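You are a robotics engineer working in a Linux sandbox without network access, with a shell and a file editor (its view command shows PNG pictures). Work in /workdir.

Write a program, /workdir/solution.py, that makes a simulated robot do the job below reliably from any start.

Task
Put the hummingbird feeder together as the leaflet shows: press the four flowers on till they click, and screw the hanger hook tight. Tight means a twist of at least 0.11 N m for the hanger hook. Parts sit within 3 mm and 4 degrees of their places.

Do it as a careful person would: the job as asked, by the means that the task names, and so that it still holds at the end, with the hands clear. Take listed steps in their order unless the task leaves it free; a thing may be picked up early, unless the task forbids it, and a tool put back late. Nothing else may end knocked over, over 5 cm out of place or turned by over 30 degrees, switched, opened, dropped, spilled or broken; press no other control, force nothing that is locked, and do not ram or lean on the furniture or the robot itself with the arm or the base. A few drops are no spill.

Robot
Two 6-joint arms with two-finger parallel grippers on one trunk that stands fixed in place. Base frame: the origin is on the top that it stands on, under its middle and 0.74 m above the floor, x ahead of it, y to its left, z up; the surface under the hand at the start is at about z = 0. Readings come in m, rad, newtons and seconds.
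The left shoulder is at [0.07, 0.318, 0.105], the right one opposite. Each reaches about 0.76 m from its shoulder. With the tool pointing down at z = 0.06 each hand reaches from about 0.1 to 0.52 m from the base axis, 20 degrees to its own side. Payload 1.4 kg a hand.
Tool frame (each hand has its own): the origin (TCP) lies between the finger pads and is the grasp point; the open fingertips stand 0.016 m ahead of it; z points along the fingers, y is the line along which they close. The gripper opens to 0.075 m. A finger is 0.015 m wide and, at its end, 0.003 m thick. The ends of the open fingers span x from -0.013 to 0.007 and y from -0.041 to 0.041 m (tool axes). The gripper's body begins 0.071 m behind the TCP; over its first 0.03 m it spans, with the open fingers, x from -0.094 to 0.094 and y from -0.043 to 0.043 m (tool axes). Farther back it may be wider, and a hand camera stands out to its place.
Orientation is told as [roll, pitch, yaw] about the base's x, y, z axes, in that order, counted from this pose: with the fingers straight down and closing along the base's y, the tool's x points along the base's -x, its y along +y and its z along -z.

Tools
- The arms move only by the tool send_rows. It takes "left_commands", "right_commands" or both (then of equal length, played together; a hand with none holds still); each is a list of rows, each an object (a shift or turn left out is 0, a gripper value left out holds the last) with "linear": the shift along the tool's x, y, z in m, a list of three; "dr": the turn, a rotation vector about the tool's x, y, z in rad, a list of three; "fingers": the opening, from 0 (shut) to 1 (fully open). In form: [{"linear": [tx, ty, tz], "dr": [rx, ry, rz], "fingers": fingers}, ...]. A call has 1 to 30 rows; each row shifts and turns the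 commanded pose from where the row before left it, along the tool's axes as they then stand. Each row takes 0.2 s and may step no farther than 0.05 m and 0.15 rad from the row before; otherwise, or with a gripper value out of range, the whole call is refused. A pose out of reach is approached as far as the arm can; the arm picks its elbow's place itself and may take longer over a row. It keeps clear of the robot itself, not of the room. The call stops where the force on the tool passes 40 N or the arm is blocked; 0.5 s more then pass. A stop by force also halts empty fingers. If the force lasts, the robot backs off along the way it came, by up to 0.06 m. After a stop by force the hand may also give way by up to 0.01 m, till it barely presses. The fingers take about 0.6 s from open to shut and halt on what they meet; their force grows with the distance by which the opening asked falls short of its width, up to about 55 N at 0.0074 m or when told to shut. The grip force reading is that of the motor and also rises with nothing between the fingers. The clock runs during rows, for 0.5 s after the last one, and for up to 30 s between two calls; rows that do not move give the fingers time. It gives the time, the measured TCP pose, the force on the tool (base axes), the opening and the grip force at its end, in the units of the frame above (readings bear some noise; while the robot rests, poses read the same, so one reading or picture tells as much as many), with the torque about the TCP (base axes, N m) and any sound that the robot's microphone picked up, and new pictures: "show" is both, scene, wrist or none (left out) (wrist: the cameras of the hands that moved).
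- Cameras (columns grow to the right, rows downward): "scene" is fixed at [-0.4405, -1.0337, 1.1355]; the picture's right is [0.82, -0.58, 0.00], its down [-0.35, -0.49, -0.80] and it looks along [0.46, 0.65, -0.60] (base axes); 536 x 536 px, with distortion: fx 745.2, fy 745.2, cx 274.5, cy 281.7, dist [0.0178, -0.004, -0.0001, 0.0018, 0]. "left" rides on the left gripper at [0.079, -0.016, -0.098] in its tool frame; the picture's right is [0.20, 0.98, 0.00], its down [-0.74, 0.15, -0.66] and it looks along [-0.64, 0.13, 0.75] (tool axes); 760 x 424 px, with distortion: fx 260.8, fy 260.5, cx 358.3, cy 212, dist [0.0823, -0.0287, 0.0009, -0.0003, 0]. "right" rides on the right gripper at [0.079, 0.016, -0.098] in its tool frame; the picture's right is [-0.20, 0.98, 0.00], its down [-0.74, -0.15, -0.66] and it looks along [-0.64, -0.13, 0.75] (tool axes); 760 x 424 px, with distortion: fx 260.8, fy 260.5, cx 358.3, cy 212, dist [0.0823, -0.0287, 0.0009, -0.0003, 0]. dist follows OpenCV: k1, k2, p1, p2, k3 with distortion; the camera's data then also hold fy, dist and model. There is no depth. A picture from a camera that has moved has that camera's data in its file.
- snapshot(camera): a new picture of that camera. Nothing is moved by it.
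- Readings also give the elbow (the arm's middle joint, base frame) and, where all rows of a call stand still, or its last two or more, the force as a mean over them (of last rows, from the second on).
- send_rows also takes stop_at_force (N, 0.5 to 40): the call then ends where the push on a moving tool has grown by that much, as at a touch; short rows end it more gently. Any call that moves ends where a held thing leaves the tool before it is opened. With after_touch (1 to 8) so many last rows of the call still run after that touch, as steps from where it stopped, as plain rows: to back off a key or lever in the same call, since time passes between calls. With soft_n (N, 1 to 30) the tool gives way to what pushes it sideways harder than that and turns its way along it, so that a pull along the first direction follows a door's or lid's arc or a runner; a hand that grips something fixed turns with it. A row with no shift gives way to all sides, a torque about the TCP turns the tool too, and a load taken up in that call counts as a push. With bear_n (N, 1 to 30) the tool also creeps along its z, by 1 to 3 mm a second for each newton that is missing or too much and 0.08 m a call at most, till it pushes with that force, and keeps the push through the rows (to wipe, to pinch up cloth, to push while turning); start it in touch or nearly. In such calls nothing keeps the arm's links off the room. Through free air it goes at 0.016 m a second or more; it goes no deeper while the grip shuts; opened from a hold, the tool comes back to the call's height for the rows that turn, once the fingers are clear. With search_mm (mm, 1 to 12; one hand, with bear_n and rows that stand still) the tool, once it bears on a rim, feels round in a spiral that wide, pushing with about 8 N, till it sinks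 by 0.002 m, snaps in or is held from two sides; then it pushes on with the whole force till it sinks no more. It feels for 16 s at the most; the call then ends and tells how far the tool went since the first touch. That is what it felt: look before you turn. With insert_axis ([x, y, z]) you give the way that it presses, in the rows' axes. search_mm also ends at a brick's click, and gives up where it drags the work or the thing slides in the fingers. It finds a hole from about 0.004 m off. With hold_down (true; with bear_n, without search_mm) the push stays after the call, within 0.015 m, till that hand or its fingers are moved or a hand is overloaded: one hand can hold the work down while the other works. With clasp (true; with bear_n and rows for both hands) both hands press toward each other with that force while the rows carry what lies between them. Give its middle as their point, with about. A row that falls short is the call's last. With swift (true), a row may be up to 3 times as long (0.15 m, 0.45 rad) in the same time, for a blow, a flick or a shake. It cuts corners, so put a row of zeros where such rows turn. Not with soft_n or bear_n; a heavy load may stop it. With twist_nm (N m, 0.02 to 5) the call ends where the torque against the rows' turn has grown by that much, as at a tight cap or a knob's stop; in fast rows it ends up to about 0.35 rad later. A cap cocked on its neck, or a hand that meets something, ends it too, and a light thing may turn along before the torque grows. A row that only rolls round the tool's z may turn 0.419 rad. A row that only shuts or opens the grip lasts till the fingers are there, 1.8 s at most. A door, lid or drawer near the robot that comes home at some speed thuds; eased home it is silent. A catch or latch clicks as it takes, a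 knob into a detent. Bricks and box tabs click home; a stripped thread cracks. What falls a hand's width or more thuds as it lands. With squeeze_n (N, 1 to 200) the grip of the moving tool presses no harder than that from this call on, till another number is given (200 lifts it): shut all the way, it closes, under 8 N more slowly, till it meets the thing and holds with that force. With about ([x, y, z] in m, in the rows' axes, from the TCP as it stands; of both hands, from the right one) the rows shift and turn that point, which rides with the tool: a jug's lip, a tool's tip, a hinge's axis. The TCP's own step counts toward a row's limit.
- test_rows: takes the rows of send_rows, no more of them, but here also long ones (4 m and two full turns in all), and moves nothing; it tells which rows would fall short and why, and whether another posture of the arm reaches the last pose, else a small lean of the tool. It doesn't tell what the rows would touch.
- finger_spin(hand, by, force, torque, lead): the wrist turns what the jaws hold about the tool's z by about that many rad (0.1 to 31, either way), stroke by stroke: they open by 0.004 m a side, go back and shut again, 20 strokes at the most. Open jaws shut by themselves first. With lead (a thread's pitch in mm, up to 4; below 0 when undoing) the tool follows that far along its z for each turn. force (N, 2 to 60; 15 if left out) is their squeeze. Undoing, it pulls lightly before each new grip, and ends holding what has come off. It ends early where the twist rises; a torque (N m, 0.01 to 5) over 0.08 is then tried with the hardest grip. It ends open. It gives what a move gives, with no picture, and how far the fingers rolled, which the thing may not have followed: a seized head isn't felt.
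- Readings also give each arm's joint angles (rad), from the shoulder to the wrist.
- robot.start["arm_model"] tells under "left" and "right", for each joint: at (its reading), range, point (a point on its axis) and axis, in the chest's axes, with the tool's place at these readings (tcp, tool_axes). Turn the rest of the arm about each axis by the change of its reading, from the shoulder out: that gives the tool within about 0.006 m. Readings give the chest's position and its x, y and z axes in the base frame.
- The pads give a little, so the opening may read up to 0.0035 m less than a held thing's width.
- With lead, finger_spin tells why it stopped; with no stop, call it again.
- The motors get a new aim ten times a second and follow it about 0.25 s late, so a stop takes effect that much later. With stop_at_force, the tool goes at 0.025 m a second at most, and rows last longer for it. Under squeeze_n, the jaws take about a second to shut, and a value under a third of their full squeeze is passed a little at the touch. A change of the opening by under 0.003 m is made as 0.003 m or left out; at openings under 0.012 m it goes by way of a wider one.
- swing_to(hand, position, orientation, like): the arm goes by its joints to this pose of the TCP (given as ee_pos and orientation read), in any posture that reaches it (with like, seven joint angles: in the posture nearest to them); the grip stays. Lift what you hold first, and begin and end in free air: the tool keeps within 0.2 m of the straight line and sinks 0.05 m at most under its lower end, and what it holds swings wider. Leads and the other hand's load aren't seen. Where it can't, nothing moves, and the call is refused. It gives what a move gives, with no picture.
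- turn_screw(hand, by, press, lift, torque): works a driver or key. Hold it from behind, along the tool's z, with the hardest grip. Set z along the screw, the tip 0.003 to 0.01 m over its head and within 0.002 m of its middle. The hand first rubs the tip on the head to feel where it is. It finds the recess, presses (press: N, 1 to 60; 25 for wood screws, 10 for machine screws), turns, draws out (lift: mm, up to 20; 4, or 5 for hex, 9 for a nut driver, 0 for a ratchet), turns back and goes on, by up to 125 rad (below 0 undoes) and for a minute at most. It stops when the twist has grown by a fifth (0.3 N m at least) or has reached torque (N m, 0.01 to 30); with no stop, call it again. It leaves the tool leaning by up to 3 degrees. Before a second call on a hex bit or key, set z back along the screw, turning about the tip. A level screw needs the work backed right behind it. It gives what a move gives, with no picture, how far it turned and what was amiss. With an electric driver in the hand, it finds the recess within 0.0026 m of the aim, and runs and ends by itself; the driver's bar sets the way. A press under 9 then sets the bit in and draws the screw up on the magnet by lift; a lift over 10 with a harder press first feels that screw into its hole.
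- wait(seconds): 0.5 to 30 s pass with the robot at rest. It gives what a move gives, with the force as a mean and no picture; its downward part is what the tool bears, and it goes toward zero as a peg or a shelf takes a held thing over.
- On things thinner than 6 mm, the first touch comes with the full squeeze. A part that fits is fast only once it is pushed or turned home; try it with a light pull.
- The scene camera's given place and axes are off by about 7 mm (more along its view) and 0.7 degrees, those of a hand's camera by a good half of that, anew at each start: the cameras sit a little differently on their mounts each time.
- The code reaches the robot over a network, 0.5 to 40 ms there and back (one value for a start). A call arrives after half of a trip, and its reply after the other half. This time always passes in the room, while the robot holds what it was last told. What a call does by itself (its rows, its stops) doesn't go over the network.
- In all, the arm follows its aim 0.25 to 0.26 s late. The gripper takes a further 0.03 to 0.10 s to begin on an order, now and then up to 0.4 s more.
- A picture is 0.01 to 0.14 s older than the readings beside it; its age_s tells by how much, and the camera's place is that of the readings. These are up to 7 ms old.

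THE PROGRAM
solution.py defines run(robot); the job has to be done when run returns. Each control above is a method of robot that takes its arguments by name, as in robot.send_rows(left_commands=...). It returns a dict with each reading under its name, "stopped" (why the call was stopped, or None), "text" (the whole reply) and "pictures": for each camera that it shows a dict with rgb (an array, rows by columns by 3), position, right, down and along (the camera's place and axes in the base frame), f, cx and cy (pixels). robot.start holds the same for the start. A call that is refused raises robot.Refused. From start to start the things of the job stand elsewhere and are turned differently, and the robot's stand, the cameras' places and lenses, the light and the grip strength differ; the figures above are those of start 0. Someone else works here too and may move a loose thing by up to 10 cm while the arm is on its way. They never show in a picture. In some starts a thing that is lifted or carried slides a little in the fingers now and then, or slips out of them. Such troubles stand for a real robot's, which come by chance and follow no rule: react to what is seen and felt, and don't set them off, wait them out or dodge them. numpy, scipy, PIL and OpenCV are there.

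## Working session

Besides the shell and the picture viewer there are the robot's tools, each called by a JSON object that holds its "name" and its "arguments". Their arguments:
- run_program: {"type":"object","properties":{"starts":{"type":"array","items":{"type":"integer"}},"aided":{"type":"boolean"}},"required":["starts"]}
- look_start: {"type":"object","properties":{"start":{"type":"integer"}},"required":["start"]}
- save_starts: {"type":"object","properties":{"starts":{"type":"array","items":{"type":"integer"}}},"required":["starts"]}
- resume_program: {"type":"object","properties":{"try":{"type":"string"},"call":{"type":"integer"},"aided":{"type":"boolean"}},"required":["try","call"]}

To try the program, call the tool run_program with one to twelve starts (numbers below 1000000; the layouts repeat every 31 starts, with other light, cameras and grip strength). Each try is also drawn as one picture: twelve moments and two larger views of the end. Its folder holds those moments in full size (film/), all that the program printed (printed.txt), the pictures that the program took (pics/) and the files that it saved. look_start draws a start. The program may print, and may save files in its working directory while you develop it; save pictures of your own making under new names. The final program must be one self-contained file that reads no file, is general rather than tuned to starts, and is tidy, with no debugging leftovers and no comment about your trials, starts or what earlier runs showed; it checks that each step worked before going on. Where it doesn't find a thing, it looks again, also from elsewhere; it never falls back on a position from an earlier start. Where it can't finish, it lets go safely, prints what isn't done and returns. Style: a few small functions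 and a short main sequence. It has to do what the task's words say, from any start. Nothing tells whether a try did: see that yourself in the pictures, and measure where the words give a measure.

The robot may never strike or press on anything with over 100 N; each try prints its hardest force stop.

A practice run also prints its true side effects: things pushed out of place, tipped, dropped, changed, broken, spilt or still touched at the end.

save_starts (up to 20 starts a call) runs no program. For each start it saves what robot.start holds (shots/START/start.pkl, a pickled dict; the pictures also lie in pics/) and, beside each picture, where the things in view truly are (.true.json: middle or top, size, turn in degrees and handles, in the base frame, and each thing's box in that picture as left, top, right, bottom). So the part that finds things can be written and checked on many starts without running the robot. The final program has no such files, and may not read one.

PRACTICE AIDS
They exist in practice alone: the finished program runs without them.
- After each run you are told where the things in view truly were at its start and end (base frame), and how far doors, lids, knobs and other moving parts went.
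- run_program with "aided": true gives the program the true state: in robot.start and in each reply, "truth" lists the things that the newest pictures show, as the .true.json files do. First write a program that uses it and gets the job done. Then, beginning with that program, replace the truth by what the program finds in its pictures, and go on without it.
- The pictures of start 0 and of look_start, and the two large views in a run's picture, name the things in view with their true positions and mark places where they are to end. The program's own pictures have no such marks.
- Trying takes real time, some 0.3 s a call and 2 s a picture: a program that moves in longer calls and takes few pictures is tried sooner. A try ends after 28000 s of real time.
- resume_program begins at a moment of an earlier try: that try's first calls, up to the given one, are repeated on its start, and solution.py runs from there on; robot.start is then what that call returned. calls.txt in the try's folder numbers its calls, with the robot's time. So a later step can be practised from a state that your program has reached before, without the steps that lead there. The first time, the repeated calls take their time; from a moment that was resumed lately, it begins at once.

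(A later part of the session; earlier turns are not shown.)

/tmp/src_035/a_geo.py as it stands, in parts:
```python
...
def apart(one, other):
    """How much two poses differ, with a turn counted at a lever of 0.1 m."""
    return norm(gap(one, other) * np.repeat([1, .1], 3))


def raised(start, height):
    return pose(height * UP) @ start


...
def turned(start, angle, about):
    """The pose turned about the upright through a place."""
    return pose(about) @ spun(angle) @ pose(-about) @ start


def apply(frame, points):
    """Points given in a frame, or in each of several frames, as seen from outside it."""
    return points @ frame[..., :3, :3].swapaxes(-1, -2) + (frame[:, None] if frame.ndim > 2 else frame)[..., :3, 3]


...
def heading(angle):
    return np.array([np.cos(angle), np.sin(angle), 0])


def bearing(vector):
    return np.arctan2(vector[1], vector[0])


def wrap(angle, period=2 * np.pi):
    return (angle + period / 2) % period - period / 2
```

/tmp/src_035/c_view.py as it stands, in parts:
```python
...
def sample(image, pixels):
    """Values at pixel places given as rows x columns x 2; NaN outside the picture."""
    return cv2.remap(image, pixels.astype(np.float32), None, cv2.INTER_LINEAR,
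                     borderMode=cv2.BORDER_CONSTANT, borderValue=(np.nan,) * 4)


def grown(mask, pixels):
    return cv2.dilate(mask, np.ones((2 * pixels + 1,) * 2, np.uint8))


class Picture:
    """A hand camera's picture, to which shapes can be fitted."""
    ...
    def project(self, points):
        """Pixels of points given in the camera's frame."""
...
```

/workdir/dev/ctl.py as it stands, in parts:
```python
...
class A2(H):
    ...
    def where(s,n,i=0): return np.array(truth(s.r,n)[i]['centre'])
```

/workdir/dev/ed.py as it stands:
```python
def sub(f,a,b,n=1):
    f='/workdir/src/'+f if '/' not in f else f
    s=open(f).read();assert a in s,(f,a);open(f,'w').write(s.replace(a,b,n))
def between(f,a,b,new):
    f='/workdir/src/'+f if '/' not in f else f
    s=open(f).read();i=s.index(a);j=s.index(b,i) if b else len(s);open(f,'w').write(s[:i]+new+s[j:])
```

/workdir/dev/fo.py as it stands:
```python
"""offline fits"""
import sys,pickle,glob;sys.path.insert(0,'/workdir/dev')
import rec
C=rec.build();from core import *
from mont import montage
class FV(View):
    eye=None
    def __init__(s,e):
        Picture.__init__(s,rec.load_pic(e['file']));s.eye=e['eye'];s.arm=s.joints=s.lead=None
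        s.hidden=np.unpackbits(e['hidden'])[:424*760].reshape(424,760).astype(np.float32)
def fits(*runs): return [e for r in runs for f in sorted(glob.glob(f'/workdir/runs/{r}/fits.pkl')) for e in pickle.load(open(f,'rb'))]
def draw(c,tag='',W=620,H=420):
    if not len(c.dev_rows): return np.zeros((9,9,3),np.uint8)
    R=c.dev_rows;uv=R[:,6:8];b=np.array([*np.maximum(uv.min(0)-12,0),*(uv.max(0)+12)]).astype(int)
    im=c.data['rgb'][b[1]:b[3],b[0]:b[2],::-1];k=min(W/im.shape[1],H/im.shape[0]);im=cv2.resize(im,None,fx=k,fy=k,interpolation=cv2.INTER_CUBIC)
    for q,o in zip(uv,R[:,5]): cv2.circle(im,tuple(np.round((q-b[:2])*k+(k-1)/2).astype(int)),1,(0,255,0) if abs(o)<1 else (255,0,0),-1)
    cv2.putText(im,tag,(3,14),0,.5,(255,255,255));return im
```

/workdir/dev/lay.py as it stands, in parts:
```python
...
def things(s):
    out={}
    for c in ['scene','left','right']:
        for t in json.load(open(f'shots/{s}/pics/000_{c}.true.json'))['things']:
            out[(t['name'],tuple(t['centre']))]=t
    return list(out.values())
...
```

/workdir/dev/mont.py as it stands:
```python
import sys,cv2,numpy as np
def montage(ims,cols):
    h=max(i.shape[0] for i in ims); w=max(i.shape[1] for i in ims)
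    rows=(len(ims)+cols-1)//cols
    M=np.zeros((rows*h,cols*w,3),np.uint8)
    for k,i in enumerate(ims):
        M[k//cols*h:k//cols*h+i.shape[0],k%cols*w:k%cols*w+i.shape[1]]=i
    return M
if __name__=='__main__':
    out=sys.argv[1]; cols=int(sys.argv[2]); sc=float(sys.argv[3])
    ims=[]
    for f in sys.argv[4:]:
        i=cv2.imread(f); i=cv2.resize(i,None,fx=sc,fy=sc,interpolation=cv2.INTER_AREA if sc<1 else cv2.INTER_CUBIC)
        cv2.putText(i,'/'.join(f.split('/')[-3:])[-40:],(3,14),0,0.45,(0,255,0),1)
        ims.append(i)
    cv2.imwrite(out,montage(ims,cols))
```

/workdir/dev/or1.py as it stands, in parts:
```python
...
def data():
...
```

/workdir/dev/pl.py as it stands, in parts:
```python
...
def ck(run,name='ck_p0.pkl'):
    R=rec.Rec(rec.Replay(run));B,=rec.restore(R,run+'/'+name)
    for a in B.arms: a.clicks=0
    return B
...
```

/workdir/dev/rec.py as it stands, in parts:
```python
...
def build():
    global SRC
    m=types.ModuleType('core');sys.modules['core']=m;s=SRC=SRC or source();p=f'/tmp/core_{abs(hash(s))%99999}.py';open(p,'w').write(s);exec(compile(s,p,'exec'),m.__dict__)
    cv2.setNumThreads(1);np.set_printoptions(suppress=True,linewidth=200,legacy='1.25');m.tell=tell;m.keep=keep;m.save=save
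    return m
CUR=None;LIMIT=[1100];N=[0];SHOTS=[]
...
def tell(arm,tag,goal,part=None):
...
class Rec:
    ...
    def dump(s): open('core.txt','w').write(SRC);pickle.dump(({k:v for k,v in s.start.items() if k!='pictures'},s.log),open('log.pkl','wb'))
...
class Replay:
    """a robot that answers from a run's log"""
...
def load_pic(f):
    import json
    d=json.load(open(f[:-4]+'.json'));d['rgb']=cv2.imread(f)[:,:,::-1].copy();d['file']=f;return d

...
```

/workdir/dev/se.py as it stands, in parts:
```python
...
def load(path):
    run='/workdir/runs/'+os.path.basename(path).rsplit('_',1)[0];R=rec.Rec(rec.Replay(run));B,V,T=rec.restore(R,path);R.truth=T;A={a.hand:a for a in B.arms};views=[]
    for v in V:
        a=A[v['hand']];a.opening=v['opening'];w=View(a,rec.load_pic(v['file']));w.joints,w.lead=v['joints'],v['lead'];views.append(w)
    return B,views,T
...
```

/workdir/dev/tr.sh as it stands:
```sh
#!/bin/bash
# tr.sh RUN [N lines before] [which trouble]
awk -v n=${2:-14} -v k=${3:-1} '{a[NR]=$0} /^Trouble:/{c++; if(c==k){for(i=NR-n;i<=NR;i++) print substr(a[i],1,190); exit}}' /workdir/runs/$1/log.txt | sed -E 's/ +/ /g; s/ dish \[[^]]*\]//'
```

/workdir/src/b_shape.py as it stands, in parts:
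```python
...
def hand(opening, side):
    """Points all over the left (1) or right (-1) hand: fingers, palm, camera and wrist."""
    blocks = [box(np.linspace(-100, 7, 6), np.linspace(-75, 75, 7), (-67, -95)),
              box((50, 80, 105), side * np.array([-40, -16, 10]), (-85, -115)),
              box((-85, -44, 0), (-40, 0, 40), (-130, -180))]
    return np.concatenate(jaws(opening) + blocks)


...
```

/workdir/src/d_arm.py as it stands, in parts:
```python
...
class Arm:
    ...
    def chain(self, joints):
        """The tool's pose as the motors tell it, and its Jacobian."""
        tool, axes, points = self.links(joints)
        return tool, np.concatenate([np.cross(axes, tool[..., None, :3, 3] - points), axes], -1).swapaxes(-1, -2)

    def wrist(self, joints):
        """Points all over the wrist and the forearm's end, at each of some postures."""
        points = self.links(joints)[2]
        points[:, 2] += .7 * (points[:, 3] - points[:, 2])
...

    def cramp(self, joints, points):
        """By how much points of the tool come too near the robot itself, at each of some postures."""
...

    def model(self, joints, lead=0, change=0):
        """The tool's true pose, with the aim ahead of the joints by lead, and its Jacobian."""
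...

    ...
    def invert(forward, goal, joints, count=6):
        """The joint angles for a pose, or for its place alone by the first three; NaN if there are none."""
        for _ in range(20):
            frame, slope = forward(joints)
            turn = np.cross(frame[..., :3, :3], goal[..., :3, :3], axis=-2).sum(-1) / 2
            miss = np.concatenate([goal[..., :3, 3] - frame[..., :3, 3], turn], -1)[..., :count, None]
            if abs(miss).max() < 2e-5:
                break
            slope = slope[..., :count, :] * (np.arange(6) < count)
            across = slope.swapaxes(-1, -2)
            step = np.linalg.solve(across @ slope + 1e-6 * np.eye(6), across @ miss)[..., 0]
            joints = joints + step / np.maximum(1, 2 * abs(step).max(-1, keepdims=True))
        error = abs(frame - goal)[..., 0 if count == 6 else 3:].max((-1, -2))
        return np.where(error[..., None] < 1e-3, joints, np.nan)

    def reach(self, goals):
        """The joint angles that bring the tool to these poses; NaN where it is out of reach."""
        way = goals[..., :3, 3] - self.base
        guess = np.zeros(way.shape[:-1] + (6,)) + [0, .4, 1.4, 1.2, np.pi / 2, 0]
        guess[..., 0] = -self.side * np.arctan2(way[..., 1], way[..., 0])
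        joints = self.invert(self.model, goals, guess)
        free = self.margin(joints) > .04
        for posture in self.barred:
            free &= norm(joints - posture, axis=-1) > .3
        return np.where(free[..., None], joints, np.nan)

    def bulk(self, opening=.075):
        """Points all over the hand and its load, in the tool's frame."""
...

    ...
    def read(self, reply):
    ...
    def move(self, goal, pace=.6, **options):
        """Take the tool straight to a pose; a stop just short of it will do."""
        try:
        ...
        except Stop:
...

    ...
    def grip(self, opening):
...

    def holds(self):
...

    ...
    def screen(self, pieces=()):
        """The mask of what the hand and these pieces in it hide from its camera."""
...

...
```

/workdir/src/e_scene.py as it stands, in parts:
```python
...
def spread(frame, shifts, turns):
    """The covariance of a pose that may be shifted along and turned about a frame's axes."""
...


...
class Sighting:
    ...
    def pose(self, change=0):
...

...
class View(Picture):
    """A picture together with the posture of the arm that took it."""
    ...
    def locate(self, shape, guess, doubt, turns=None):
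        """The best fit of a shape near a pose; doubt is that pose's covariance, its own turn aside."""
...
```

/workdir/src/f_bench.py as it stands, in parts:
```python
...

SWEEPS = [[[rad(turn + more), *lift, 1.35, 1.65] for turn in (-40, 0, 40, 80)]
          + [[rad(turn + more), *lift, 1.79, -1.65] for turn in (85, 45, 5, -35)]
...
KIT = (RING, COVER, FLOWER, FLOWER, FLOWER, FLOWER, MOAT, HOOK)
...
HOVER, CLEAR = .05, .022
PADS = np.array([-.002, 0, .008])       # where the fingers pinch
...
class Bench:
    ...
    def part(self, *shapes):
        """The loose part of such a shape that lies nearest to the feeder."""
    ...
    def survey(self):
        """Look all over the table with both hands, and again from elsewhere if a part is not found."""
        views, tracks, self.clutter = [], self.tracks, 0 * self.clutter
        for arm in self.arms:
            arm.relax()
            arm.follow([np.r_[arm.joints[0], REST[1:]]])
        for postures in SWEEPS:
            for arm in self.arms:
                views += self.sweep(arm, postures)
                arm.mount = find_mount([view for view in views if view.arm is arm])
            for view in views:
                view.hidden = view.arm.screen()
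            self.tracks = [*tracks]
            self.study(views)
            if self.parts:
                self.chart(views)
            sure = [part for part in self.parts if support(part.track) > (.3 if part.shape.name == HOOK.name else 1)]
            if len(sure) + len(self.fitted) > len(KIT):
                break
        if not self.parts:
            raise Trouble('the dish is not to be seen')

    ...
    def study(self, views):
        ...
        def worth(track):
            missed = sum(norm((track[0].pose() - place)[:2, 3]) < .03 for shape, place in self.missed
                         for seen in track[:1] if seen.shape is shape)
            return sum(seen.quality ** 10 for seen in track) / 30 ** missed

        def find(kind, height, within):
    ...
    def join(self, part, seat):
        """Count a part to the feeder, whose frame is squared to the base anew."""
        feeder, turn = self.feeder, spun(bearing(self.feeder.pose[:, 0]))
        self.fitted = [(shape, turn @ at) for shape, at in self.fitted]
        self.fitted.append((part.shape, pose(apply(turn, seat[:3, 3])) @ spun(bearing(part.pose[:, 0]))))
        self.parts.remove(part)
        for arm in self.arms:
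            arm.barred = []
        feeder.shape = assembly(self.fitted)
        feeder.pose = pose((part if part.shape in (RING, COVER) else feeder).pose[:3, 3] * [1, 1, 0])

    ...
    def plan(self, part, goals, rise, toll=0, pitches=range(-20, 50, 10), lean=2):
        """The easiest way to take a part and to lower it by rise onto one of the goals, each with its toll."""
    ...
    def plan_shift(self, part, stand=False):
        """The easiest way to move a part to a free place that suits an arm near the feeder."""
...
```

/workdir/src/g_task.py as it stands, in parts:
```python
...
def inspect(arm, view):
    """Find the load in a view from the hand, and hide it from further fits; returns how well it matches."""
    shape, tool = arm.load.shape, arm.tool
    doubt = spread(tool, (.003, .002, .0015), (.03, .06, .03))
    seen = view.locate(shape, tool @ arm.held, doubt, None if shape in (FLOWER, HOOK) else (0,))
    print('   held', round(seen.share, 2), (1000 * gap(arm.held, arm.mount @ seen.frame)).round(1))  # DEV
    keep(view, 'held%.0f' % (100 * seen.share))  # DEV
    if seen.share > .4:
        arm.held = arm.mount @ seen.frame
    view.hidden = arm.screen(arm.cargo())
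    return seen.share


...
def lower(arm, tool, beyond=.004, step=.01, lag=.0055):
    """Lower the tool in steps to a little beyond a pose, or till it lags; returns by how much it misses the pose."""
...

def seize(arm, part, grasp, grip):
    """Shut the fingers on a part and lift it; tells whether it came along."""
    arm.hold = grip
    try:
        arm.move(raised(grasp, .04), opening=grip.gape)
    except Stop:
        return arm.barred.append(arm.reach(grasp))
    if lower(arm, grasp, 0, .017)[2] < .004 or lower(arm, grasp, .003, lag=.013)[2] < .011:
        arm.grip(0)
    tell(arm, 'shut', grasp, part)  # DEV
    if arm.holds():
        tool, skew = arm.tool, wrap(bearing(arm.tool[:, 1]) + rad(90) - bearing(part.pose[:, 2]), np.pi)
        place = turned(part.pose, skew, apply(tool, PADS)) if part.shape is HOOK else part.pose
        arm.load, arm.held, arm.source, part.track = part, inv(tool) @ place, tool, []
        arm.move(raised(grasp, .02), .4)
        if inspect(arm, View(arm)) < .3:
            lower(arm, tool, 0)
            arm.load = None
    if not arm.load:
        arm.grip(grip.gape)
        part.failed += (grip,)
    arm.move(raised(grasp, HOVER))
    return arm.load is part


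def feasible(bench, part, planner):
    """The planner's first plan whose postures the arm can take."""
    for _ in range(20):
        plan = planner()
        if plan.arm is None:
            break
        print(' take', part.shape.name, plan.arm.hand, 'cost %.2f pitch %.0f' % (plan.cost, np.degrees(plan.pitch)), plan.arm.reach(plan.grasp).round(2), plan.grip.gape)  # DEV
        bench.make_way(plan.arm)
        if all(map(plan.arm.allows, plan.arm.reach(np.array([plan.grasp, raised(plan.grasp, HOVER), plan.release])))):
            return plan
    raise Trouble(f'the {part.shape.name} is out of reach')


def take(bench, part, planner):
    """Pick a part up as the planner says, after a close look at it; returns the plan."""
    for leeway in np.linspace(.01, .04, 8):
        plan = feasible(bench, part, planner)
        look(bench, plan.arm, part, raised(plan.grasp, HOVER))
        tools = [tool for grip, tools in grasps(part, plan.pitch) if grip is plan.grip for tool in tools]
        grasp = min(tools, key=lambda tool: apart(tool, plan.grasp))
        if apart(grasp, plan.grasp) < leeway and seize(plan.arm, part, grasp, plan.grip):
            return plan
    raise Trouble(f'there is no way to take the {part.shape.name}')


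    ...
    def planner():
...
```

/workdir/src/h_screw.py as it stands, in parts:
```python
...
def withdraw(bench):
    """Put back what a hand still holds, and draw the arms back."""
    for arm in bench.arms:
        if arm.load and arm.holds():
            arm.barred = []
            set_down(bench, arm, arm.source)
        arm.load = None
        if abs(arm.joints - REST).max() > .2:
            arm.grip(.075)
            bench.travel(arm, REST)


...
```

```bash
cd /workdir; python - <<'P'
import sys;sys.path.insert(0,'dev')
from ed import *
sub('d_arm.py','free &= norm(joints - posture, axis=-1) > .3','free &= ~(norm(joints - posture, axis=-1) < .3)')
between('g_task.py','def seize(','def feasible','''def approach(arm, grasp, grip):
    """Bring the open fingers down round a part; if they do not get there, that posture is barred."""
    joints = arm.reach(grasp)
    with suppress(Stop):
        arm.move(raised(grasp, .04), opening=grip.gape)
        if lower(arm, grasp, 0, .017)[2] < .004 or lower(arm, grasp, .003, lag=.013)[2] < .011:
            return True
        arm.move(raised(grasp, HOVER))
    arm.barred.append(joints)
    return False


def seize(arm, part, grasp, grip):
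    """Shut the fingers on a part and lift it; tells whether it came along."""
    arm.hold = grip
    arm.grip(0)
    tell(arm, 'shut', grasp, part)  # DEV
    if arm.holds():
        tool, skew = arm.tool, wrap(bearing(arm.tool[:, 1]) + rad(90) - bearing(part.pose[:, 2]), np.pi)
        place = turned(part.pose, skew, apply(tool, PADS)) if part.shape is HOOK else part.pose
        arm.load, arm.held, arm.source, part.track = part, inv(tool) @ place, tool, []
        arm.move(raised(grasp, .02), .4)
        if inspect(arm, View(arm)) < .3:
            lower(arm, tool, 0)
            arm.load = None
    if not arm.load:
        arm.grip(grip.gape)
    arm.move(raised(grasp, HOVER))
    return arm.load is part


''')
sub('g_task.py','''        if apart(grasp, plan.grasp) < leeway and seize(plan.arm, part, grasp, plan.grip):
            return plan
''','''        if apart(grasp, plan.grasp) < leeway:
            if approach(plan.arm, grasp, plan.grip) and seize(plan.arm, part, grasp, plan.grip):
                return plan
            part.failed += (plan.grip,)
''')
sub('g_task.py','for _ in range(20):\n        plan = planner()','for _ in range(40):\n        plan = planner()')
sub('h_screw.py','''        if arm.load and arm.holds():
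            arm.barred = []
''','''        arm.barred = []
        if arm.load and arm.holds():
''')
sub('f_bench.py','''            missed = sum(norm((track[0].pose() - place)[:2, 3]) < .03 for shape, place in self.missed
                         for seen in track[:1] if seen.shape is shape)
            return sum(seen.quality ** 10 for seen in track) / 30 ** missed
''','''            misses = sum(norm((track[0].pose() - at)[:2, 3]) < .03 for shape, at in self.missed if shape is track[0].shape)
            return sum(seen.quality ** 10 for seen in track) / 30 ** misses
''')
sub('dev/pl.py',"for a in B.arms: a.clicks=0","B.missed=[]\n    for a in B.arms: a.clicks=0;a.barred=[]")
sub('dev/se.py',"R.truth=T;","R.truth=T;B.missed=[];")
P
cat > dev/w3.py <<'P'
from pl import *
src=open('or4.py').read().split("x=x0\nfor s")[0];G={};exec(src,G);import pickle;x=pickle.load(open('/tmp/orx.pkl','rb'))
def margin(a,Js,aw=-.3):
    T=a.chain(Js)[0];G.update(T=T,Ti=inv(T),N=len(T),J=Js,side=np.full(len(T),a.side),away=np.full(len(T),aw));return G['dist'](x)
for r in ('035_start79','035_start90','035_start91'):
    B=ck('/workdir/runs/'+r,'ck_p2.pkl');f=min((p for p in B.parts if p.shape is FLOWER),key=lambda p:norm(p.pose[:3,3]-B.arms[1].base));print(r,f.pose[:2,3].round(3))
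    for k in range(7):
        p=B.plan_shift(f);j=p.arm.reach(p.grasp);print('  ',p.arm.hand,round(p.cost,1),round(np.degrees(p.pitch)),j.round(2),margin(p.arm,j[None]).round(),p.arm.cramp(j[None],hand(.05,p.arm.side)).round(3));p.arm.barred.append(j)
P
cd dev; python w3.py; python se.py 91_372 91_848 91_786 91_126 91_987 | cut -c1-250
```

```text
035_start79 [ 0.1 -0.3]
   right 8.0 0 [ 0.3 -0.7  2.7  1.1  1.6  0.5] [-12.] [0.]
   right 10.5 -20 [ 0.1 -0.2  2.5  1.1  1.4  0.3] [1.] [0.]
   right 12.1 10 [ 0.5 -0.9  2.7  1.1  1.6  0.4] [-17.] [0.]
   left 13.0 40 [ 1.3  1.   0.9  0.9  1.  -0.9] [0.] [0.]
   right 13.1 -40 [0.  0.2 2.4 1.2 1.4 0.2] [3.] [0.]
   right 13.3 -10 [ 0.  -0.5  2.6  1.1  1.5  0.5] [-10.] [0.]
   left 16.6 -40 [1.2 1.2 0.7 1.2 0.9 1.8] [15.] [0.]
035_start90 [ 0.1 -0.2]
   right 0.8 -10 [ 0.4 -0.3  2.5  1.1  1.5  0.4] [8.] [0.]
   right 1.9 -30 [0.3 0.1 2.4 1.2 1.4 0.3] [12.] [0.]
   right 5.8 -40 [0.4 0.3 2.3 1.2 1.4 0.2] [23.] [0.]
   right 6.9 -30 [-0.  -0.   2.5  1.1  1.3  0.5] [-3.] [0.]
   left 7.0 40 [ 1.3  0.8  1.1  0.8  1.  -0.9] [-1.] [0.]
   left 7.6 30 [ 1.4  0.9  0.8  1.   1.1 -0.9] [-3.] [0.]
   right 8.6 10 [ 0.6 -0.7  2.7  1.1  1.6  0.7] [-18.] [0.]
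035_start91 [ 0.1 -0.2]
   right 0.6 -10 [ 0.2 -0.3  2.5  1.1  1.5  0.4] [15.] [0.]
   left 2.5 40 [ 1.3  0.8  1.2  0.6  1.1 -0.6] [13.] [0.]
   left 2.8 40 [ 1.3  0.9  1.   0.9  1.  -0.9] [21.] [0.]
   left 3.5 40 [ 1.3  0.7  1.4  0.5  1.3 -0.3] [6.] [0.]
   right 3.6 -30 [-0.   0.   2.5  1.1  1.3  0.3] [9.] [0.]
   right 3.9 -20 [ 1.1 -0.1  2.5  1.1  1.7 -0.6] [-12.] [0.]
   left 3.9 30 [ 1.3  0.9  0.9  1.   1.3 -0.6] [-0.] [0.]
035_91_126 n0 dish 6.7/14 ring 5.4/10 cover 9.2/23 flower 7.3/10 flower 3.1/23 flower 2.3/18 flower 0.8/20 moat 5.5/2 hook 1.7/17 fl[7.26, 3.06, 2.35, 0.76, 1.05, 0.15, 0.08] mo[5.53, 0.18] ho[1.68, 0.12] 34s
035_91_372 n2 feeder 4.4/13 flower 7.4/9 flower 3.1/22 flower 2.3/18 flower 0.8/19 moat 5.4/2 hook 1.9/17 fl[7.42, 3.08, 2.31, 0.93, 0.78, 0.39, 0.15] mo[5.45, 0.15, 0.06] ho[1.88, 0.05] 26s
035_91_786 n5 yaw16 feeder 2.3/14 flower 0.4/438 moat 2.9/5 hook 0.7/11 fl[0.43, 0.13, 0.14, 0.1] mo[2.95, 0.1] ho[0.66] 13s
035_91_848 n5 yaw16 feeder 4.0/14 flower 0.7/19 moat 4.1/5 hook 2.0/9 fl[1.16, 0.69, 0.3, 0.19] mo[4.07, 0.17, 0.09] ho[1.96] 24s
035_91_987 n5 yaw15 feeder 2.2/13 flower 0.7/438 moat 2.8/5 hook 0.6/17 fl[0.72, 0.17, 0.13, 0.12] mo[2.8, 0.07, 0.05, 0.11] ho[0.56, 0.06] 14s
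```

```bash
cd /workdir/dev; cat > w4.py <<'P'
from pl import *
from lay import things
B=ck('/workdir/runs/035_start91')
def cover(S):
    n=np.zeros(GRID.shape[:2])
    for a in B.arms:
        a.opening=.075;hid=a.screen()
        for j in S:
            eye=a.model(np.array(j))[0]@a.mount;p=apply(inv(eye),GRID);uv=np.where(p[...,2:]>.02,a.camera.project(p),-9)
            ok=np.nan_to_num(sample(1-grown(hid,8),uv))>.5;ok&=(uv[...,0]>12)&(uv[...,0]<748)&(uv[...,1]>12)&(uv[...,1]<412)&(norm(GRID[...,:2]-eye[:2,3],axis=2)<2.2*eye[2,3])
            n+=ok*(norm(p,axis=2)<.55)
    im=cv2.applyColorMap(np.uint8(np.clip(n/5,0,1)*255),cv2.COLORMAP_VIRIDIS)
    for L in range(31):
        for t in things(L):
            if any(k in t['name'] for k in('flower','moat','hanger')):
                c=((np.array(t['centre'][:2])-GRID[0,0,:2])/CELL).astype(int);cv2.circle(im,(int(c[1]),int(c[0])),1,(0,0,255),-1)
    return im[::-1,::-1]
alt=[[rad(t),-.6,1.7,1.35,1.35,1.65] for t in (-65,-25,15,55,90)]+[[rad(t),-.6,1.7,1.35,1.79,-1.65] for t in (85,40,-5,-50)]
cv2.imwrite('a.png',cv2.resize(np.vstack([np.hstack([cover(SWEEPS[0]),cover(SWEEPS[1])]),np.hstack([cover(alt),cover(alt+SWEEPS[1])])]),None,fx=1.2,fy=1.2))
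P
python w4.py
```

```text
Traceback (most recent call last):
  File "/workdir/dev/w4.py", line 19, in <module>
    cv2.imwrite('a.png',cv2.resize(np.vstack([np.hstack([cover(SWEEPS[0]),cover(SWEEPS[1])]),np.hstack([cover(alt),cover(alt+SWEEPS[1])])]),None,fx=1.2,fy=1.2))
                                                         ~~~~~^^^^^^^^^^^
  File "/workdir/dev/w4.py", line 14, in cover
    for t in things(L):
             ~~~~~~^^^
  File "/workdir/dev/lay.py", line 6, in things
    for t in json.load(open(f'shots/{s}/pics/000_{c}.true.json'))['things']:
                       ~~~~^^^^^^^^^^^^^^^^^^^^^^^^^^^^^^^^^^^^^
FileNotFoundError: [Errno 2] No such file or directory: 'shots/0/pics/000_scene.true.json'
```

View /workdir/dev/a.png

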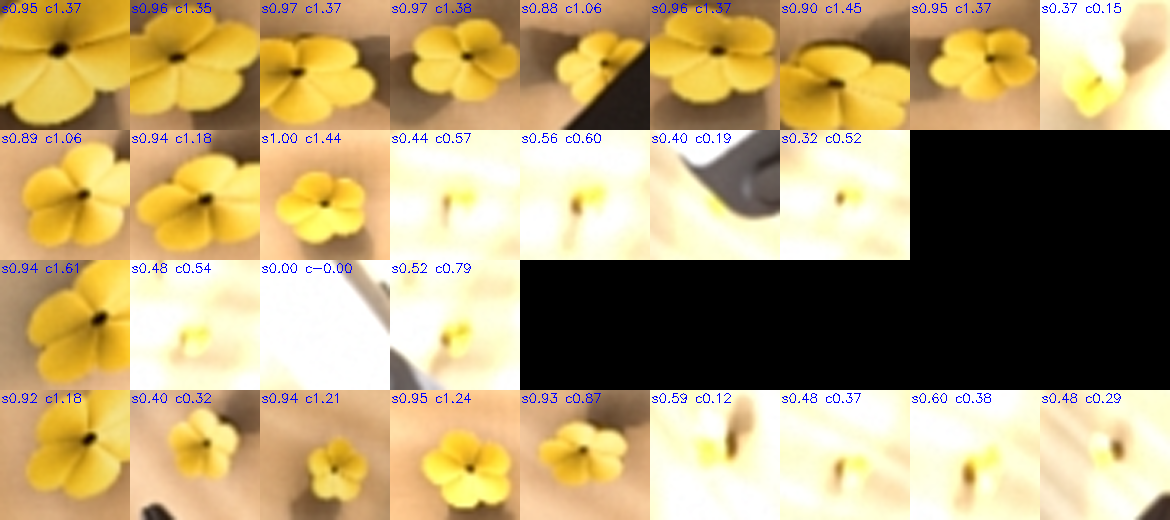

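```bash
cd /workdir; sed -i "s#'a.png'#'dev/a.png'#; 1i import sys;sys.path.insert(0,'/workdir/dev')" dev/w4.py; python dev/w4.py
```

```text
(no output)
```

View /workdir/dev/a.png

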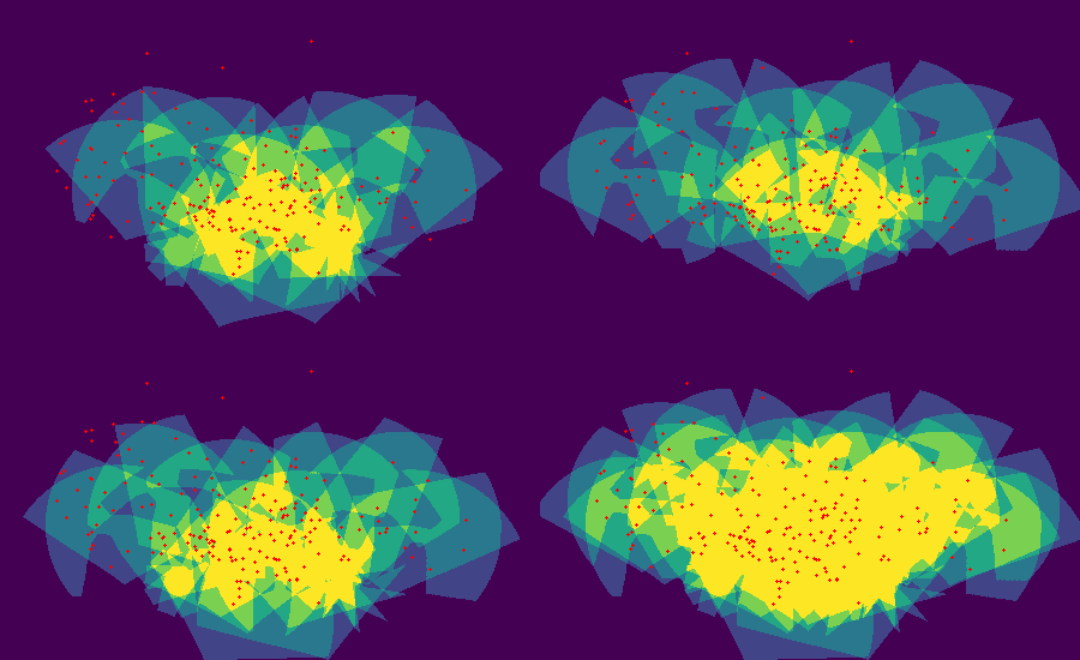

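```bash
cd /workdir/dev; cat > w5.py <<'P'
from pl import *
B=ck('/workdir/runs/035_start91');a=B.arms[1];a.errors*=0
def ext(j):
    P=np.r_[apply(a.chain(np.array(j))[0],a.bulk()),a.wrist(np.array([j]))[0]];n=heading(rad(-168+90));k=(P@n).argmax();return P[k].round(3),(P@n).max().round(3)
print(ext([-.53,-.02,1.11,1.44,1.74,-1.68]))
for t in (-40,-55,-65): print(t,ext([rad(t),-.6,1.7,1.35,1.35,1.65]))
for t in (-35,-50): print(t,ext([rad(t),-.6,1.7,1.35,1.79,-1.65]))
print(ext([rad(-60),0,1.1,1.45,1.35,1.65]))
P
python w5.py; cd ..; dev/tr.sh 035_start74 1 1; grep -n "take hanger" runs/035_start74/log.txt | head; awk '/take hanger/{c++} c>=1' runs/035_start74/log.txt | grep -E "take|held|offset|pulled|shut|vantage" | cut -c1-150 | sed -E 's/ +/ /g' | head -60
```

```text
(array([ 0.239, -0.589,  0.445]), 0.625)
-40 (array([ 0.214, -0.48 ,  0.39 ]), 0.514)
-55 (array([ 0.163, -0.514,  0.39 ]), 0.536)
-65 (array([ 0.124, -0.528,  0.39 ]), 0.543)
-35 (array([ 0.216, -0.514,  0.329]), 0.547)
-50 (array([ 0.155, -0.547,  0.329]), 0.567)
(array([ 0.213, -0.642,  0.42 ]), 0.672)
181: take hanger hook left cost 27.79 pitch 50 [-0.17  1.01  0.92  0.28  1.61  0.08] 0.055
188: take hanger hook left cost 21.42 pitch 50 [-0.16  1.06  0.83  0.33  1.66  0.12] 0.055
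192: take hanger hook left cost 20.79 pitch 50 [-0.21  1.08  0.8   0.34  1.48 -0.03] 0.055
204: take hanger hook left cost 0.22 pitch 35 [-0.34 -0.32  2.57  0.26  1.41 -0.18] 0.024
217: take hanger hook left cost 0.57 pitch 20 [-0.21 -0.05  1.97  0.89  1.75  0.61] 0.045
 take hanger hook left cost 27.79 pitch 50 [-0.17 1.01 0.92 0.28 1.61 0.08] 0.055
 vantage [-0.04 -0. 0. ] [-0.9 -0.85 -0.84]
 [349 471s] shut e[5.4 2.8 3.1] 1.5d f[-1 -1 2] w0.0 | true z -12 tilt 95
 take hanger hook left cost 21.42 pitch 50 [-0.16 1.06 0.83 0.33 1.66 0.12] 0.055
 vantage [-0.04 -0. 0. ] [-0.89 -0.85 -0.83]
 take hanger hook left cost 20.79 pitch 50 [-0.21 1.08 0.8 0.34 1.48 -0.03] 0.055
 vantage [-0.04 0. 0. ] [-0.89 -0.84 -0.83]
 [380 502s] shut e[ 2.7 3.4 -1.8] 0.9d f[-7 0 0] w2.8 | true z -10 tilt 96
 held 0.85 [ -3.9 2.3 0.4 -447.5 -37.6 419.6]
 held 0.82 [ -0.8 -1.5 1.1 -23.6 -0.2 68.4]
 take hanger hook left cost 0.22 pitch 35 [-0.34 -0.32 2.57 0.26 1.41 -0.18] 0.024
 vantage [0. 0. 0.] [-0.99 -0.9 -0.88]
 [407 539s] shut e[0.6 1. 2.7] 0.5d f[0 1 3] w2.5 | true z -11 tilt 97
 held 0.88 [ -0.8 1.3 -0.4 -15.2 12.2 13.2]
 held 0.86 [ 1.2 0.1 0.6 -2.1 19.4 -0.9]
 take hanger hook left cost 0.57 pitch 20 [-0.21 -0.05 1.97 0.89 1.75 0.61] 0.045
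 vantage [0. 0. 0.] [-0.99 -0.9 -0.89]
 [435 581s] shut e[-1.2 0.4 -2. ] 0.2d f[-1 -1 3] w3.2 | true z 0 tilt 0
 held 0.46 [ 3.7 0.4 0.5 -27.8 -14. -75.6]
 vantage [-0.04 -0.12 0. ] [-0.73 -0.72 -0.71]
 held 0.63 [ 8.2 -0.7 1.5 24.3 -12.8 74.7]
 held 0.68 [ -0. -0.2 0.9 -11.6 -50. -23.2]
 held 0.71 [0.1 0.1 0.7 0.9 2.7 8.4]
 offset [ 0.4 -2.6 109.3]
 held 0.8 [ 0.3 -0.1 0.7 3.7 7.5 2.2]
 held 0.79 [ 0. 0.1 1.3 4.2 12.6 10.3]
 [458 608s] pulled 12.8 rise 0.6 share 0.78 e[ 1.6 -1.4 12.8] 0.3d f[-5 4 -7] w3.2 | true z 105 tilt 4 off [ 11 -13] dish [0.298, 0.153] t0
 held 0.76 [-0.6 0.3 0.5 -5.2 -4.8 -2.9]
 held 0.72 [-0. -0.2 0.8 1.2 0. -4.7]
 offset [ 1.6 -1. 106.2]
 held 0.84 [ 0.3 -0. 0.7 1.3 11.9 0.7]
 held 0.78 [-0.1 0. 0.8 3.2 8.4 4.1]
 [473 628s] pulled 12.3 rise 3.0 share 0.76 e[ 0.3 0.8 12.3] 0.5d f[-4 1 -5] w3.2 | true z 104 tilt 3 off [ 5 -11] dish [0.299, 0.153] t0
 held 0.76 [-0.4 0.2 0.6 -2.4 -6.8 -0.4]
 held 0.76 [ 6.6 -0.2 0.2 -2.9 50.8 -15.2]
 offset [ 2.6 -2.3 100.9]
 held 0.88 [ 0.4 -0.2 0.2 10.8 30.5 14.1]
 held 0.87 [-0.1 0.1 0.6 4.4 13.5 9.4]
 [489 650s] pulled 10.9 rise 0.7 share 0.77 e[-1.7 1.1 10.9] 0.1d f[-5 2 -7] w3.2 | true z 105 tilt 5 off [ 2 -10] dish [0.299, 0.153] t0
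 held 0.79 [ 0.3 -0.1 0.3 9.5 2. 19.3]
 held 0.81 [-0.6 -0.2 0.5 2.8 9.5 -2.9]
 offset [-4.6 1.7 99.5]
 held 0.83 [-0.2 -0.2 0.9 -1.1 -8.3 -9.6]
 held 0.84 [ 1.5 0.2 0.1 -2.1 9.7 -0.2]
 offset [ 0.1 -1.8 98.3]
 held 0.86 [ 0.1 0.2 -0.3 -6.2 11.1 -8.8]
 held 0.86 [-0.3 0.2 0.5 4.3 7.8 9.8]
 [516 683s] pulled 10.8 rise 3.2 share 0.75 e[ 0. 0.3 10.8] 0.3d f[-5 1 -7] w3.2 | true z 106 tilt 2 off [ 2 -5] dish [0.295, 0.156] t0
 held 0.78 [ 0.3 -0.3 0.7 6.2 1.4 -0.5]
 held 0.79 [ -0.1 0.4 0.1 -5.5 -23.8 9.2]
 offset [ 3.7 0.2 97.1]
 held 0.82 [ -0.1 -0. -0.2 -4.2 19.8 -17.1]
 held 0.86 [-0.2 0.2 0.5 1.7 8.2 5.1]
 [532 704s] pulled 10.8 rise 1.0 share 0.76 e[-0.6 -0.1 10.8] 0.6d f[-5 0 -8] w3.2 | true z 107 tilt 1 off [ 4 -3] dish [0.295, 0.156] t0
 vantage [-0.04 -0.12 0. ] [-0.69 -0.68 -0.65]
 held 0.9 [-0.4 0. 0.8 12.3 6.4 21.3]
 held 0.8 [ 0.1 0.1 0.6 -7.1 -12.5 -11. ]
 held 0.89 [ 0.3 -0.1 0. 4.6 2.1 9.2]
 offset [-1.2 2.5 96.7]
 held 0.84 [ 0.1 -0.3 -0.3 -10.1 8.9 -32.5]
```

```bash
cd /workdir; ls runs/035_start74 | grep fit | tail -95 | head -40 | tr '\n' ' '; grep -c "pulled" runs/03[25]_*/log.txt | sed 's/runs.//; s/.log.txt//' | tr '\n' ' '; for r in runs/03[25]_*; do echo -n "${r:5} "; grep "pulled" $r/log.txt | sed -E 's/.*rise ([-0-9.]+).*off \[ *([-0-9]+) +([-0-9]+)\].*/\1(\2,\3)/' | tr '\n' ' ' | cut -c1-150; echo; done
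```

```text
fit055_held75.jpg fit056_spot88.jpg fit057_held74.jpg fit058_spot86.jpg fit059_spot66.jpg fit060_placed.jpg fit061_spot68.jpg fit062_spot73.jpg fit063_spot6.jpg fit064_spot91.jpg fit065_spot92.jpg fit066_held85.jpg fit067_held82.jpg fit068_spot70.jpg fit069_held88.jpg fit070_held86.jpg fit071_spot92.jpg fit072_held46.jpg fit073_held63.jpg fit074_spot71.jpg fit075_held68.jpg fit076_spot81.jpg fit077_held71.jpg fit078_spot84.jpg fit079_held80.jpg fit080_spot77.jpg fit081_held79.jpg fit082_held76.jpg fit083_spot82.jpg fit084_held72.jpg fit085_spot81.jpg fit086_held84.jpg fit087_spot78.jpg fit088_held78.jpg fit089_held76.jpg fit090_spot85.jpg fit091_held76.jpg fit092_spot84.jpg fit093_held88.jpg fit094_spot76.jpg 032_start63:1 032_start64:8 032_start65:1 032_start66:0 032_start67:2 032_start70:2 032_start71:1 032_start72:2 032_start73:1 032_start75:2 032_start83:1 032_start85:2 035_start107:1 035_start74:8 035_start78:3 035_start79:2 035_start81:1 035_start84:1 035_start86:0 035_start87:2 035_start90:2 035_start91:0 035_start92:1 035_start97:1 032_start63 2.7(2,-2) 

032_start64 0.5(-4,2) 0.5(-1,-2) 2.1(5,-1) 1.8(2,1) 0.5(6,2) 1.6(2,0) 0.4(-2,3) 4.3(4,0) 

032_start65 2.5(3,-1) 

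032_start66 
032_start67 1.6(-3,4) 3.7(2,-2) 

032_start70 0.2(-2,-1) 4.1(3,0) 

032_start71 5.8(3,-4) 

032_start72 -1.3(7,0) 5.4(2,-1) 

032_start73 5.7(2,1) 

032_start75 2.1(-3,3) 3.5(3,-1) 

032_start83 2.3(4,1) 

032_start85 0.8(-4,-3) 2.7(3,-1) 

035_start107 3.0(1,1) 

035_start74 0.6(11,-13) 3.0(5,-11) 0.7(2,-10) 3.2(2,-5) 1.0(4,-3) 1.2(3,0) 2.1(4,-2) 8.2(2,-5) 

035_start78 0.6(-1,0) -0.6(1,0) 7.1(3,-5) 

035_start79 0.1(-1,-1) 3.6(2,2) 

035_start81 3.9(3,-3) 

035_start84 3.8(2,0) 

035_start86 
035_start87 0.8(-3,2) 4.9(3,-1) 

035_start90 0.4(-3,2) 0.9(2,1) 

035_start91 
035_start92 1.1(3,0) 

035_start97 5.5(1,2) 
```

```bash
cd /workdir; python dev/mont.py dev/a.png 4 0.8 runs/035_start74/fit07[1235679]_*.jpg runs/035_start74/fit08[16]_*.jpg runs/035_start74/fit09[13]_*.jpg
```

```text
(no output)
```

View /workdir/dev/a.png

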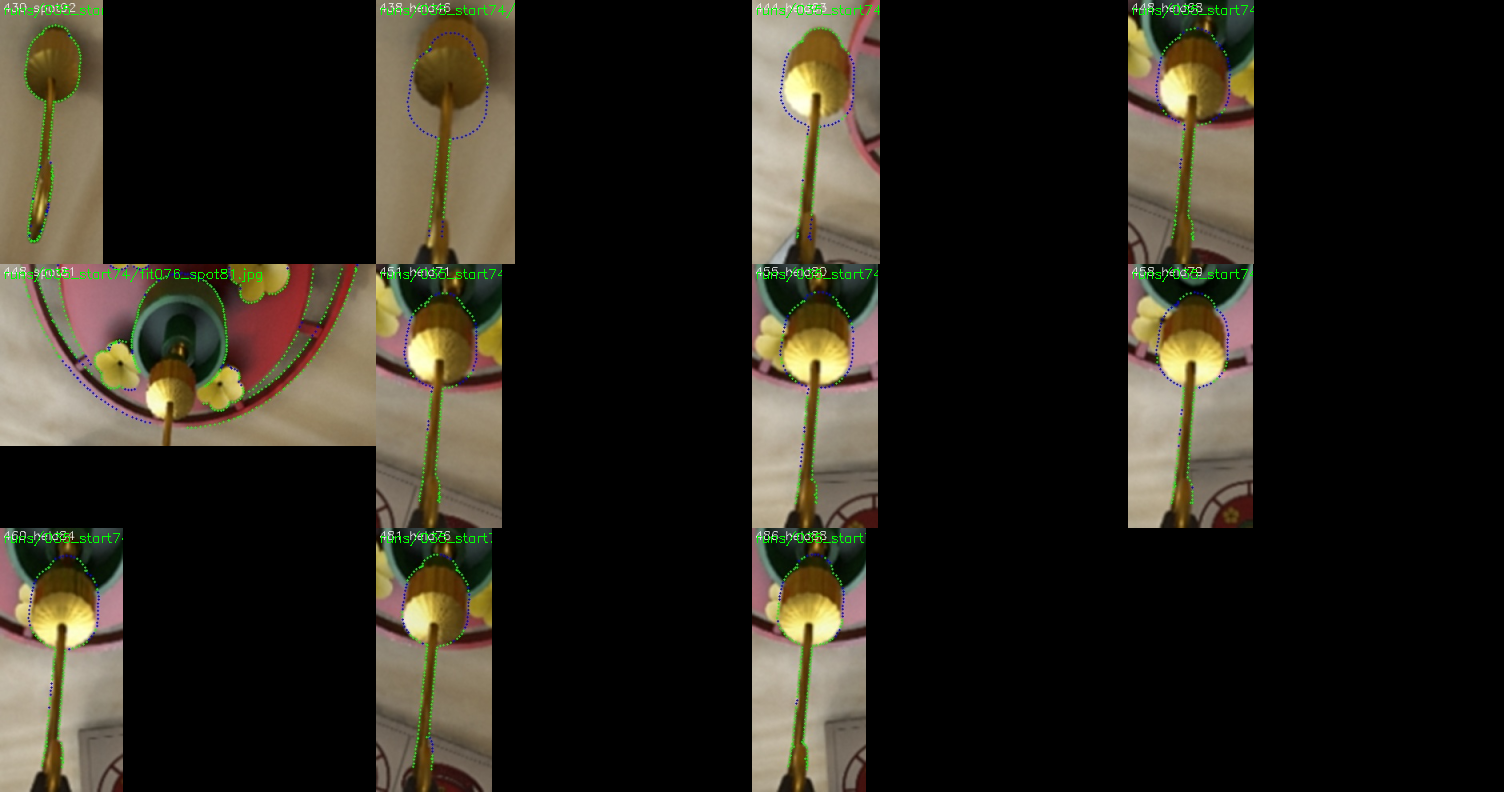

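```bash
cd /workdir/dev; cat > ins.py <<'P'
"""python dev/ins.py RUN: replays, and pickles the state at each inspect into /tmp/ins"""
import sys,os,io,contextlib,pickle;sys.path.insert(0,'/workdir/dev');import rec
os.makedirs('/tmp/ins',exist_ok=True);os.makedirs('/tmp/rp',exist_ok=True)
run=os.path.abspath(sys.argv[1]);os.chdir('/tmp/rp');rec.SRC=open(run+'/core.txt').read();G={};exec(open(run+'/solution.py').read(),G);C=sys.modules['core'];old=C.inspect;C.keep=lambda *a:0;C.save=lambda *a,**k:0;out=[]
def inspect(arm,view):
    out.append(dict(n=rec.CUR.n,file=view.data['file'],shape=[n for n in rec.SHAPES if getattr(C,n) is arm.load.shape][0] if arm.load.shape.name!='feeder' else None,tool=arm.tool,eye=view.eye,held=arm.held,mount=arm.mount,hidden=view.hidden>0));return old(arm,view)
C.inspect=inspect
with contextlib.redirect_stdout(io.StringIO()): G['run'](rec.Replay(run))
pickle.dump(out,open('/tmp/ins/'+os.path.basename(run)+'.pkl','wb'));print(len(out))
P
(python ins.py ../runs/035_start74 & python ins.py ../runs/032_start64; wait); cat > w6.py <<'P'
from fo import *
import time
class V(View):
    eye=None
    def __init__(s,e):
        Picture.__init__(s,rec.load_pic(e['file']));s.eye=e['eye'];s.arm=s.joints=s.lead=None;s.hidden=np.float32(e['hidden'])
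for f in sorted(glob.glob('/tmp/ins/*.pkl')):
    for e in pickle.load(open(f,'rb')):
        if not e['shape']: continue
        shape,tool,v=getattr(C,e['shape']),e['tool'],V(e);doubt=spread(tool,(.003,.002,.0015),(.03,.06,.03));t=time.process_time()
        S=[v.locate(shape,raised(tool@e['held'],-d),doubt,None if shape in(FLOWER,HOOK) else (0,)) for d in (0,.008,.016)]
        if max(s.share for s in S[1:])>S[0].share+.02: print(f[-11:-4],e['n'],e['shape'],[round(s.share,2) for s in S],[(1000*gap(tool@e['held'],v.eye@s.frame)[:3]).round() for s in S],round(time.process_time()-t,1))
P
python w6.py
```

```text
62
77
start64 579 FLOWER [0.72, 0.76, 0.08] [array([ 1., -0., -0.]), array([ 5.,  0., -5.]), array([ -0.,  -1., -16.])] 0.1
start64 635 FLOWER [0.96, 1.0, 0.09] [array([-1., -1., -1.]), array([ 4., -3., -5.]), array([  3.,  -1., -15.])] 0.1
start64 644 FLOWER [0.88, 0.91, 0.12] [array([-0.,  0.,  0.]), array([ 5.,  1., -5.]), array([ -2.,   1., -17.])] 0.1
start64 766 MOAT [0.82, 0.89, 0.11] [array([ 1.,  0., -0.]), array([ 5.,  1., -5.]), array([ -2.,  -2., -17.])] 0.0
start64 771 MOAT [0.82, 0.85, 0.21] [array([ 0., -0., -1.]), array([ 4.,  1., -5.]), array([ -3.,  -1., -18.])] 0.0
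start74 157 FLOWER [0.96, 0.99, 0] [array([-2.,  0., -0.]), array([ 1.,  4., -6.]), array([ -0.,   0., -16.])] 0.1
start74 163 FLOWER [0.94, 0.97, 0] [array([ 0., -0., -0.]), array([ 2., -4., -6.]), array([ -0.,   0., -16.])] 0.1
start74 244 FLOWER [0.78, 0.81, 0.06] [array([ 0., -0.,  0.]), array([-3., -3., -6.]), array([  1.,  -1., -16.])] 0.1
start74 438 STANDING [0.46, 0.76, 0.99] [array([-2., -2., -2.]), array([ -3.,  -3., -12.]), array([ -1.,  -0., -18.])] 0.0
start74 444 STANDING [0.63, 0.83, 0.93] [array([-7.,  3., -4.]), array([ -3.,   1., -11.]), array([ -0.,   0., -17.])] 0.0
start74 448 STANDING [0.68, 0.76, 0.58] [array([ 0., -0., -1.]), array([ 3., -2., -7.]), array([ -0.,   0., -16.])] 0.0
start74 458 STANDING [0.79, 0.85, 0.61] [array([ 0., -0., -1.]), array([ 2., -3., -7.]), array([ -0.,   1., -16.])] 0.0
start74 473 STANDING [0.78, 0.87, 0.61] [array([ 0., -0., -1.]), array([ 2., -4., -6.]), array([ -1.,   1., -17.])] 0.0
start74 477 STANDING [0.76, 0.82, 0.67] [array([ 1., -0., -0.]), array([ 4., -2., -6.]), array([  1.,   0., -16.])] 0.0
start74 489 STANDING [0.87, 0.91, 0.65] [array([ 0., -0., -1.]), array([ 2., -4., -6.]), array([  0.,  -0., -16.])] 0.0
start74 493 STANDING [0.79, 0.83, 0.64] [array([-0.,  0., -0.]), array([ 4., -2., -6.]), array([  1.,  -0., -16.])] 0.0
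start74 501 STANDING [0.83, 0.9, 0.59] [array([ 0., -0., -1.]), array([ 4., -2., -6.]), array([ -2.,   1., -17.])] 0.0
start74 520 STANDING [0.78, 0.84, 0.64] [array([-0., -0., -1.]), array([ 3., -2., -6.]), array([ -2.,   1., -17.])] 0.0
```

```bash
cd /workdir; python - <<'P'
import sys;sys.path.insert(0,'dev')
from ed import *
sub('g_task.py','''    seen = view.locate(shape, tool @ arm.held, doubt, None if shape in (FLOWER, HOOK) else (0,))
''','''    fits = [view.locate(shape, raised(tool @ arm.held, -slid), doubt, None if shape in (FLOWER, HOOK) else (0,))
            for slid in (0, .008, .016)]
    seen = max(fits, key=lambda seen: seen.share + .13 * (seen is fits[0]))
''')
sub('g_task.py','''Find the load in a view from the hand, and hide it from further fits; returns how well it matches.''','''Find the load, which may have slid down, in a view and hide it there; returns how well it matches.''')
between('f_bench.py','SWEEPS =','KIT =','''SWEEPS = [[[rad(turn), *lift, 1.35, 1.65] for turn in there] + [[rad(turn), *lift, 1.79, -1.65] for turn in back]
          for lift, there, back in (((-.6, 1.7, 1.35), (-60, -25, 10, 45, 80), (85, 42, -2, -45)),      # near the base
                                    ((0, 1.1, 1.45), (-55, -20, 20, 60), (65, 25, -15, -50)))]          # farther out
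''')
sub('f_bench.py','''            if len(sure) + len(self.fitted) > len(KIT):''','''            if len(sure) + len(self.fitted) > len(KIT) and not self.missed:''')
P
cp dev/driver_full.py solution.py; python -c "
import sys;sys.path.insert(0,'dev');import rec;rec.build()"
```

```text
(no output)
```

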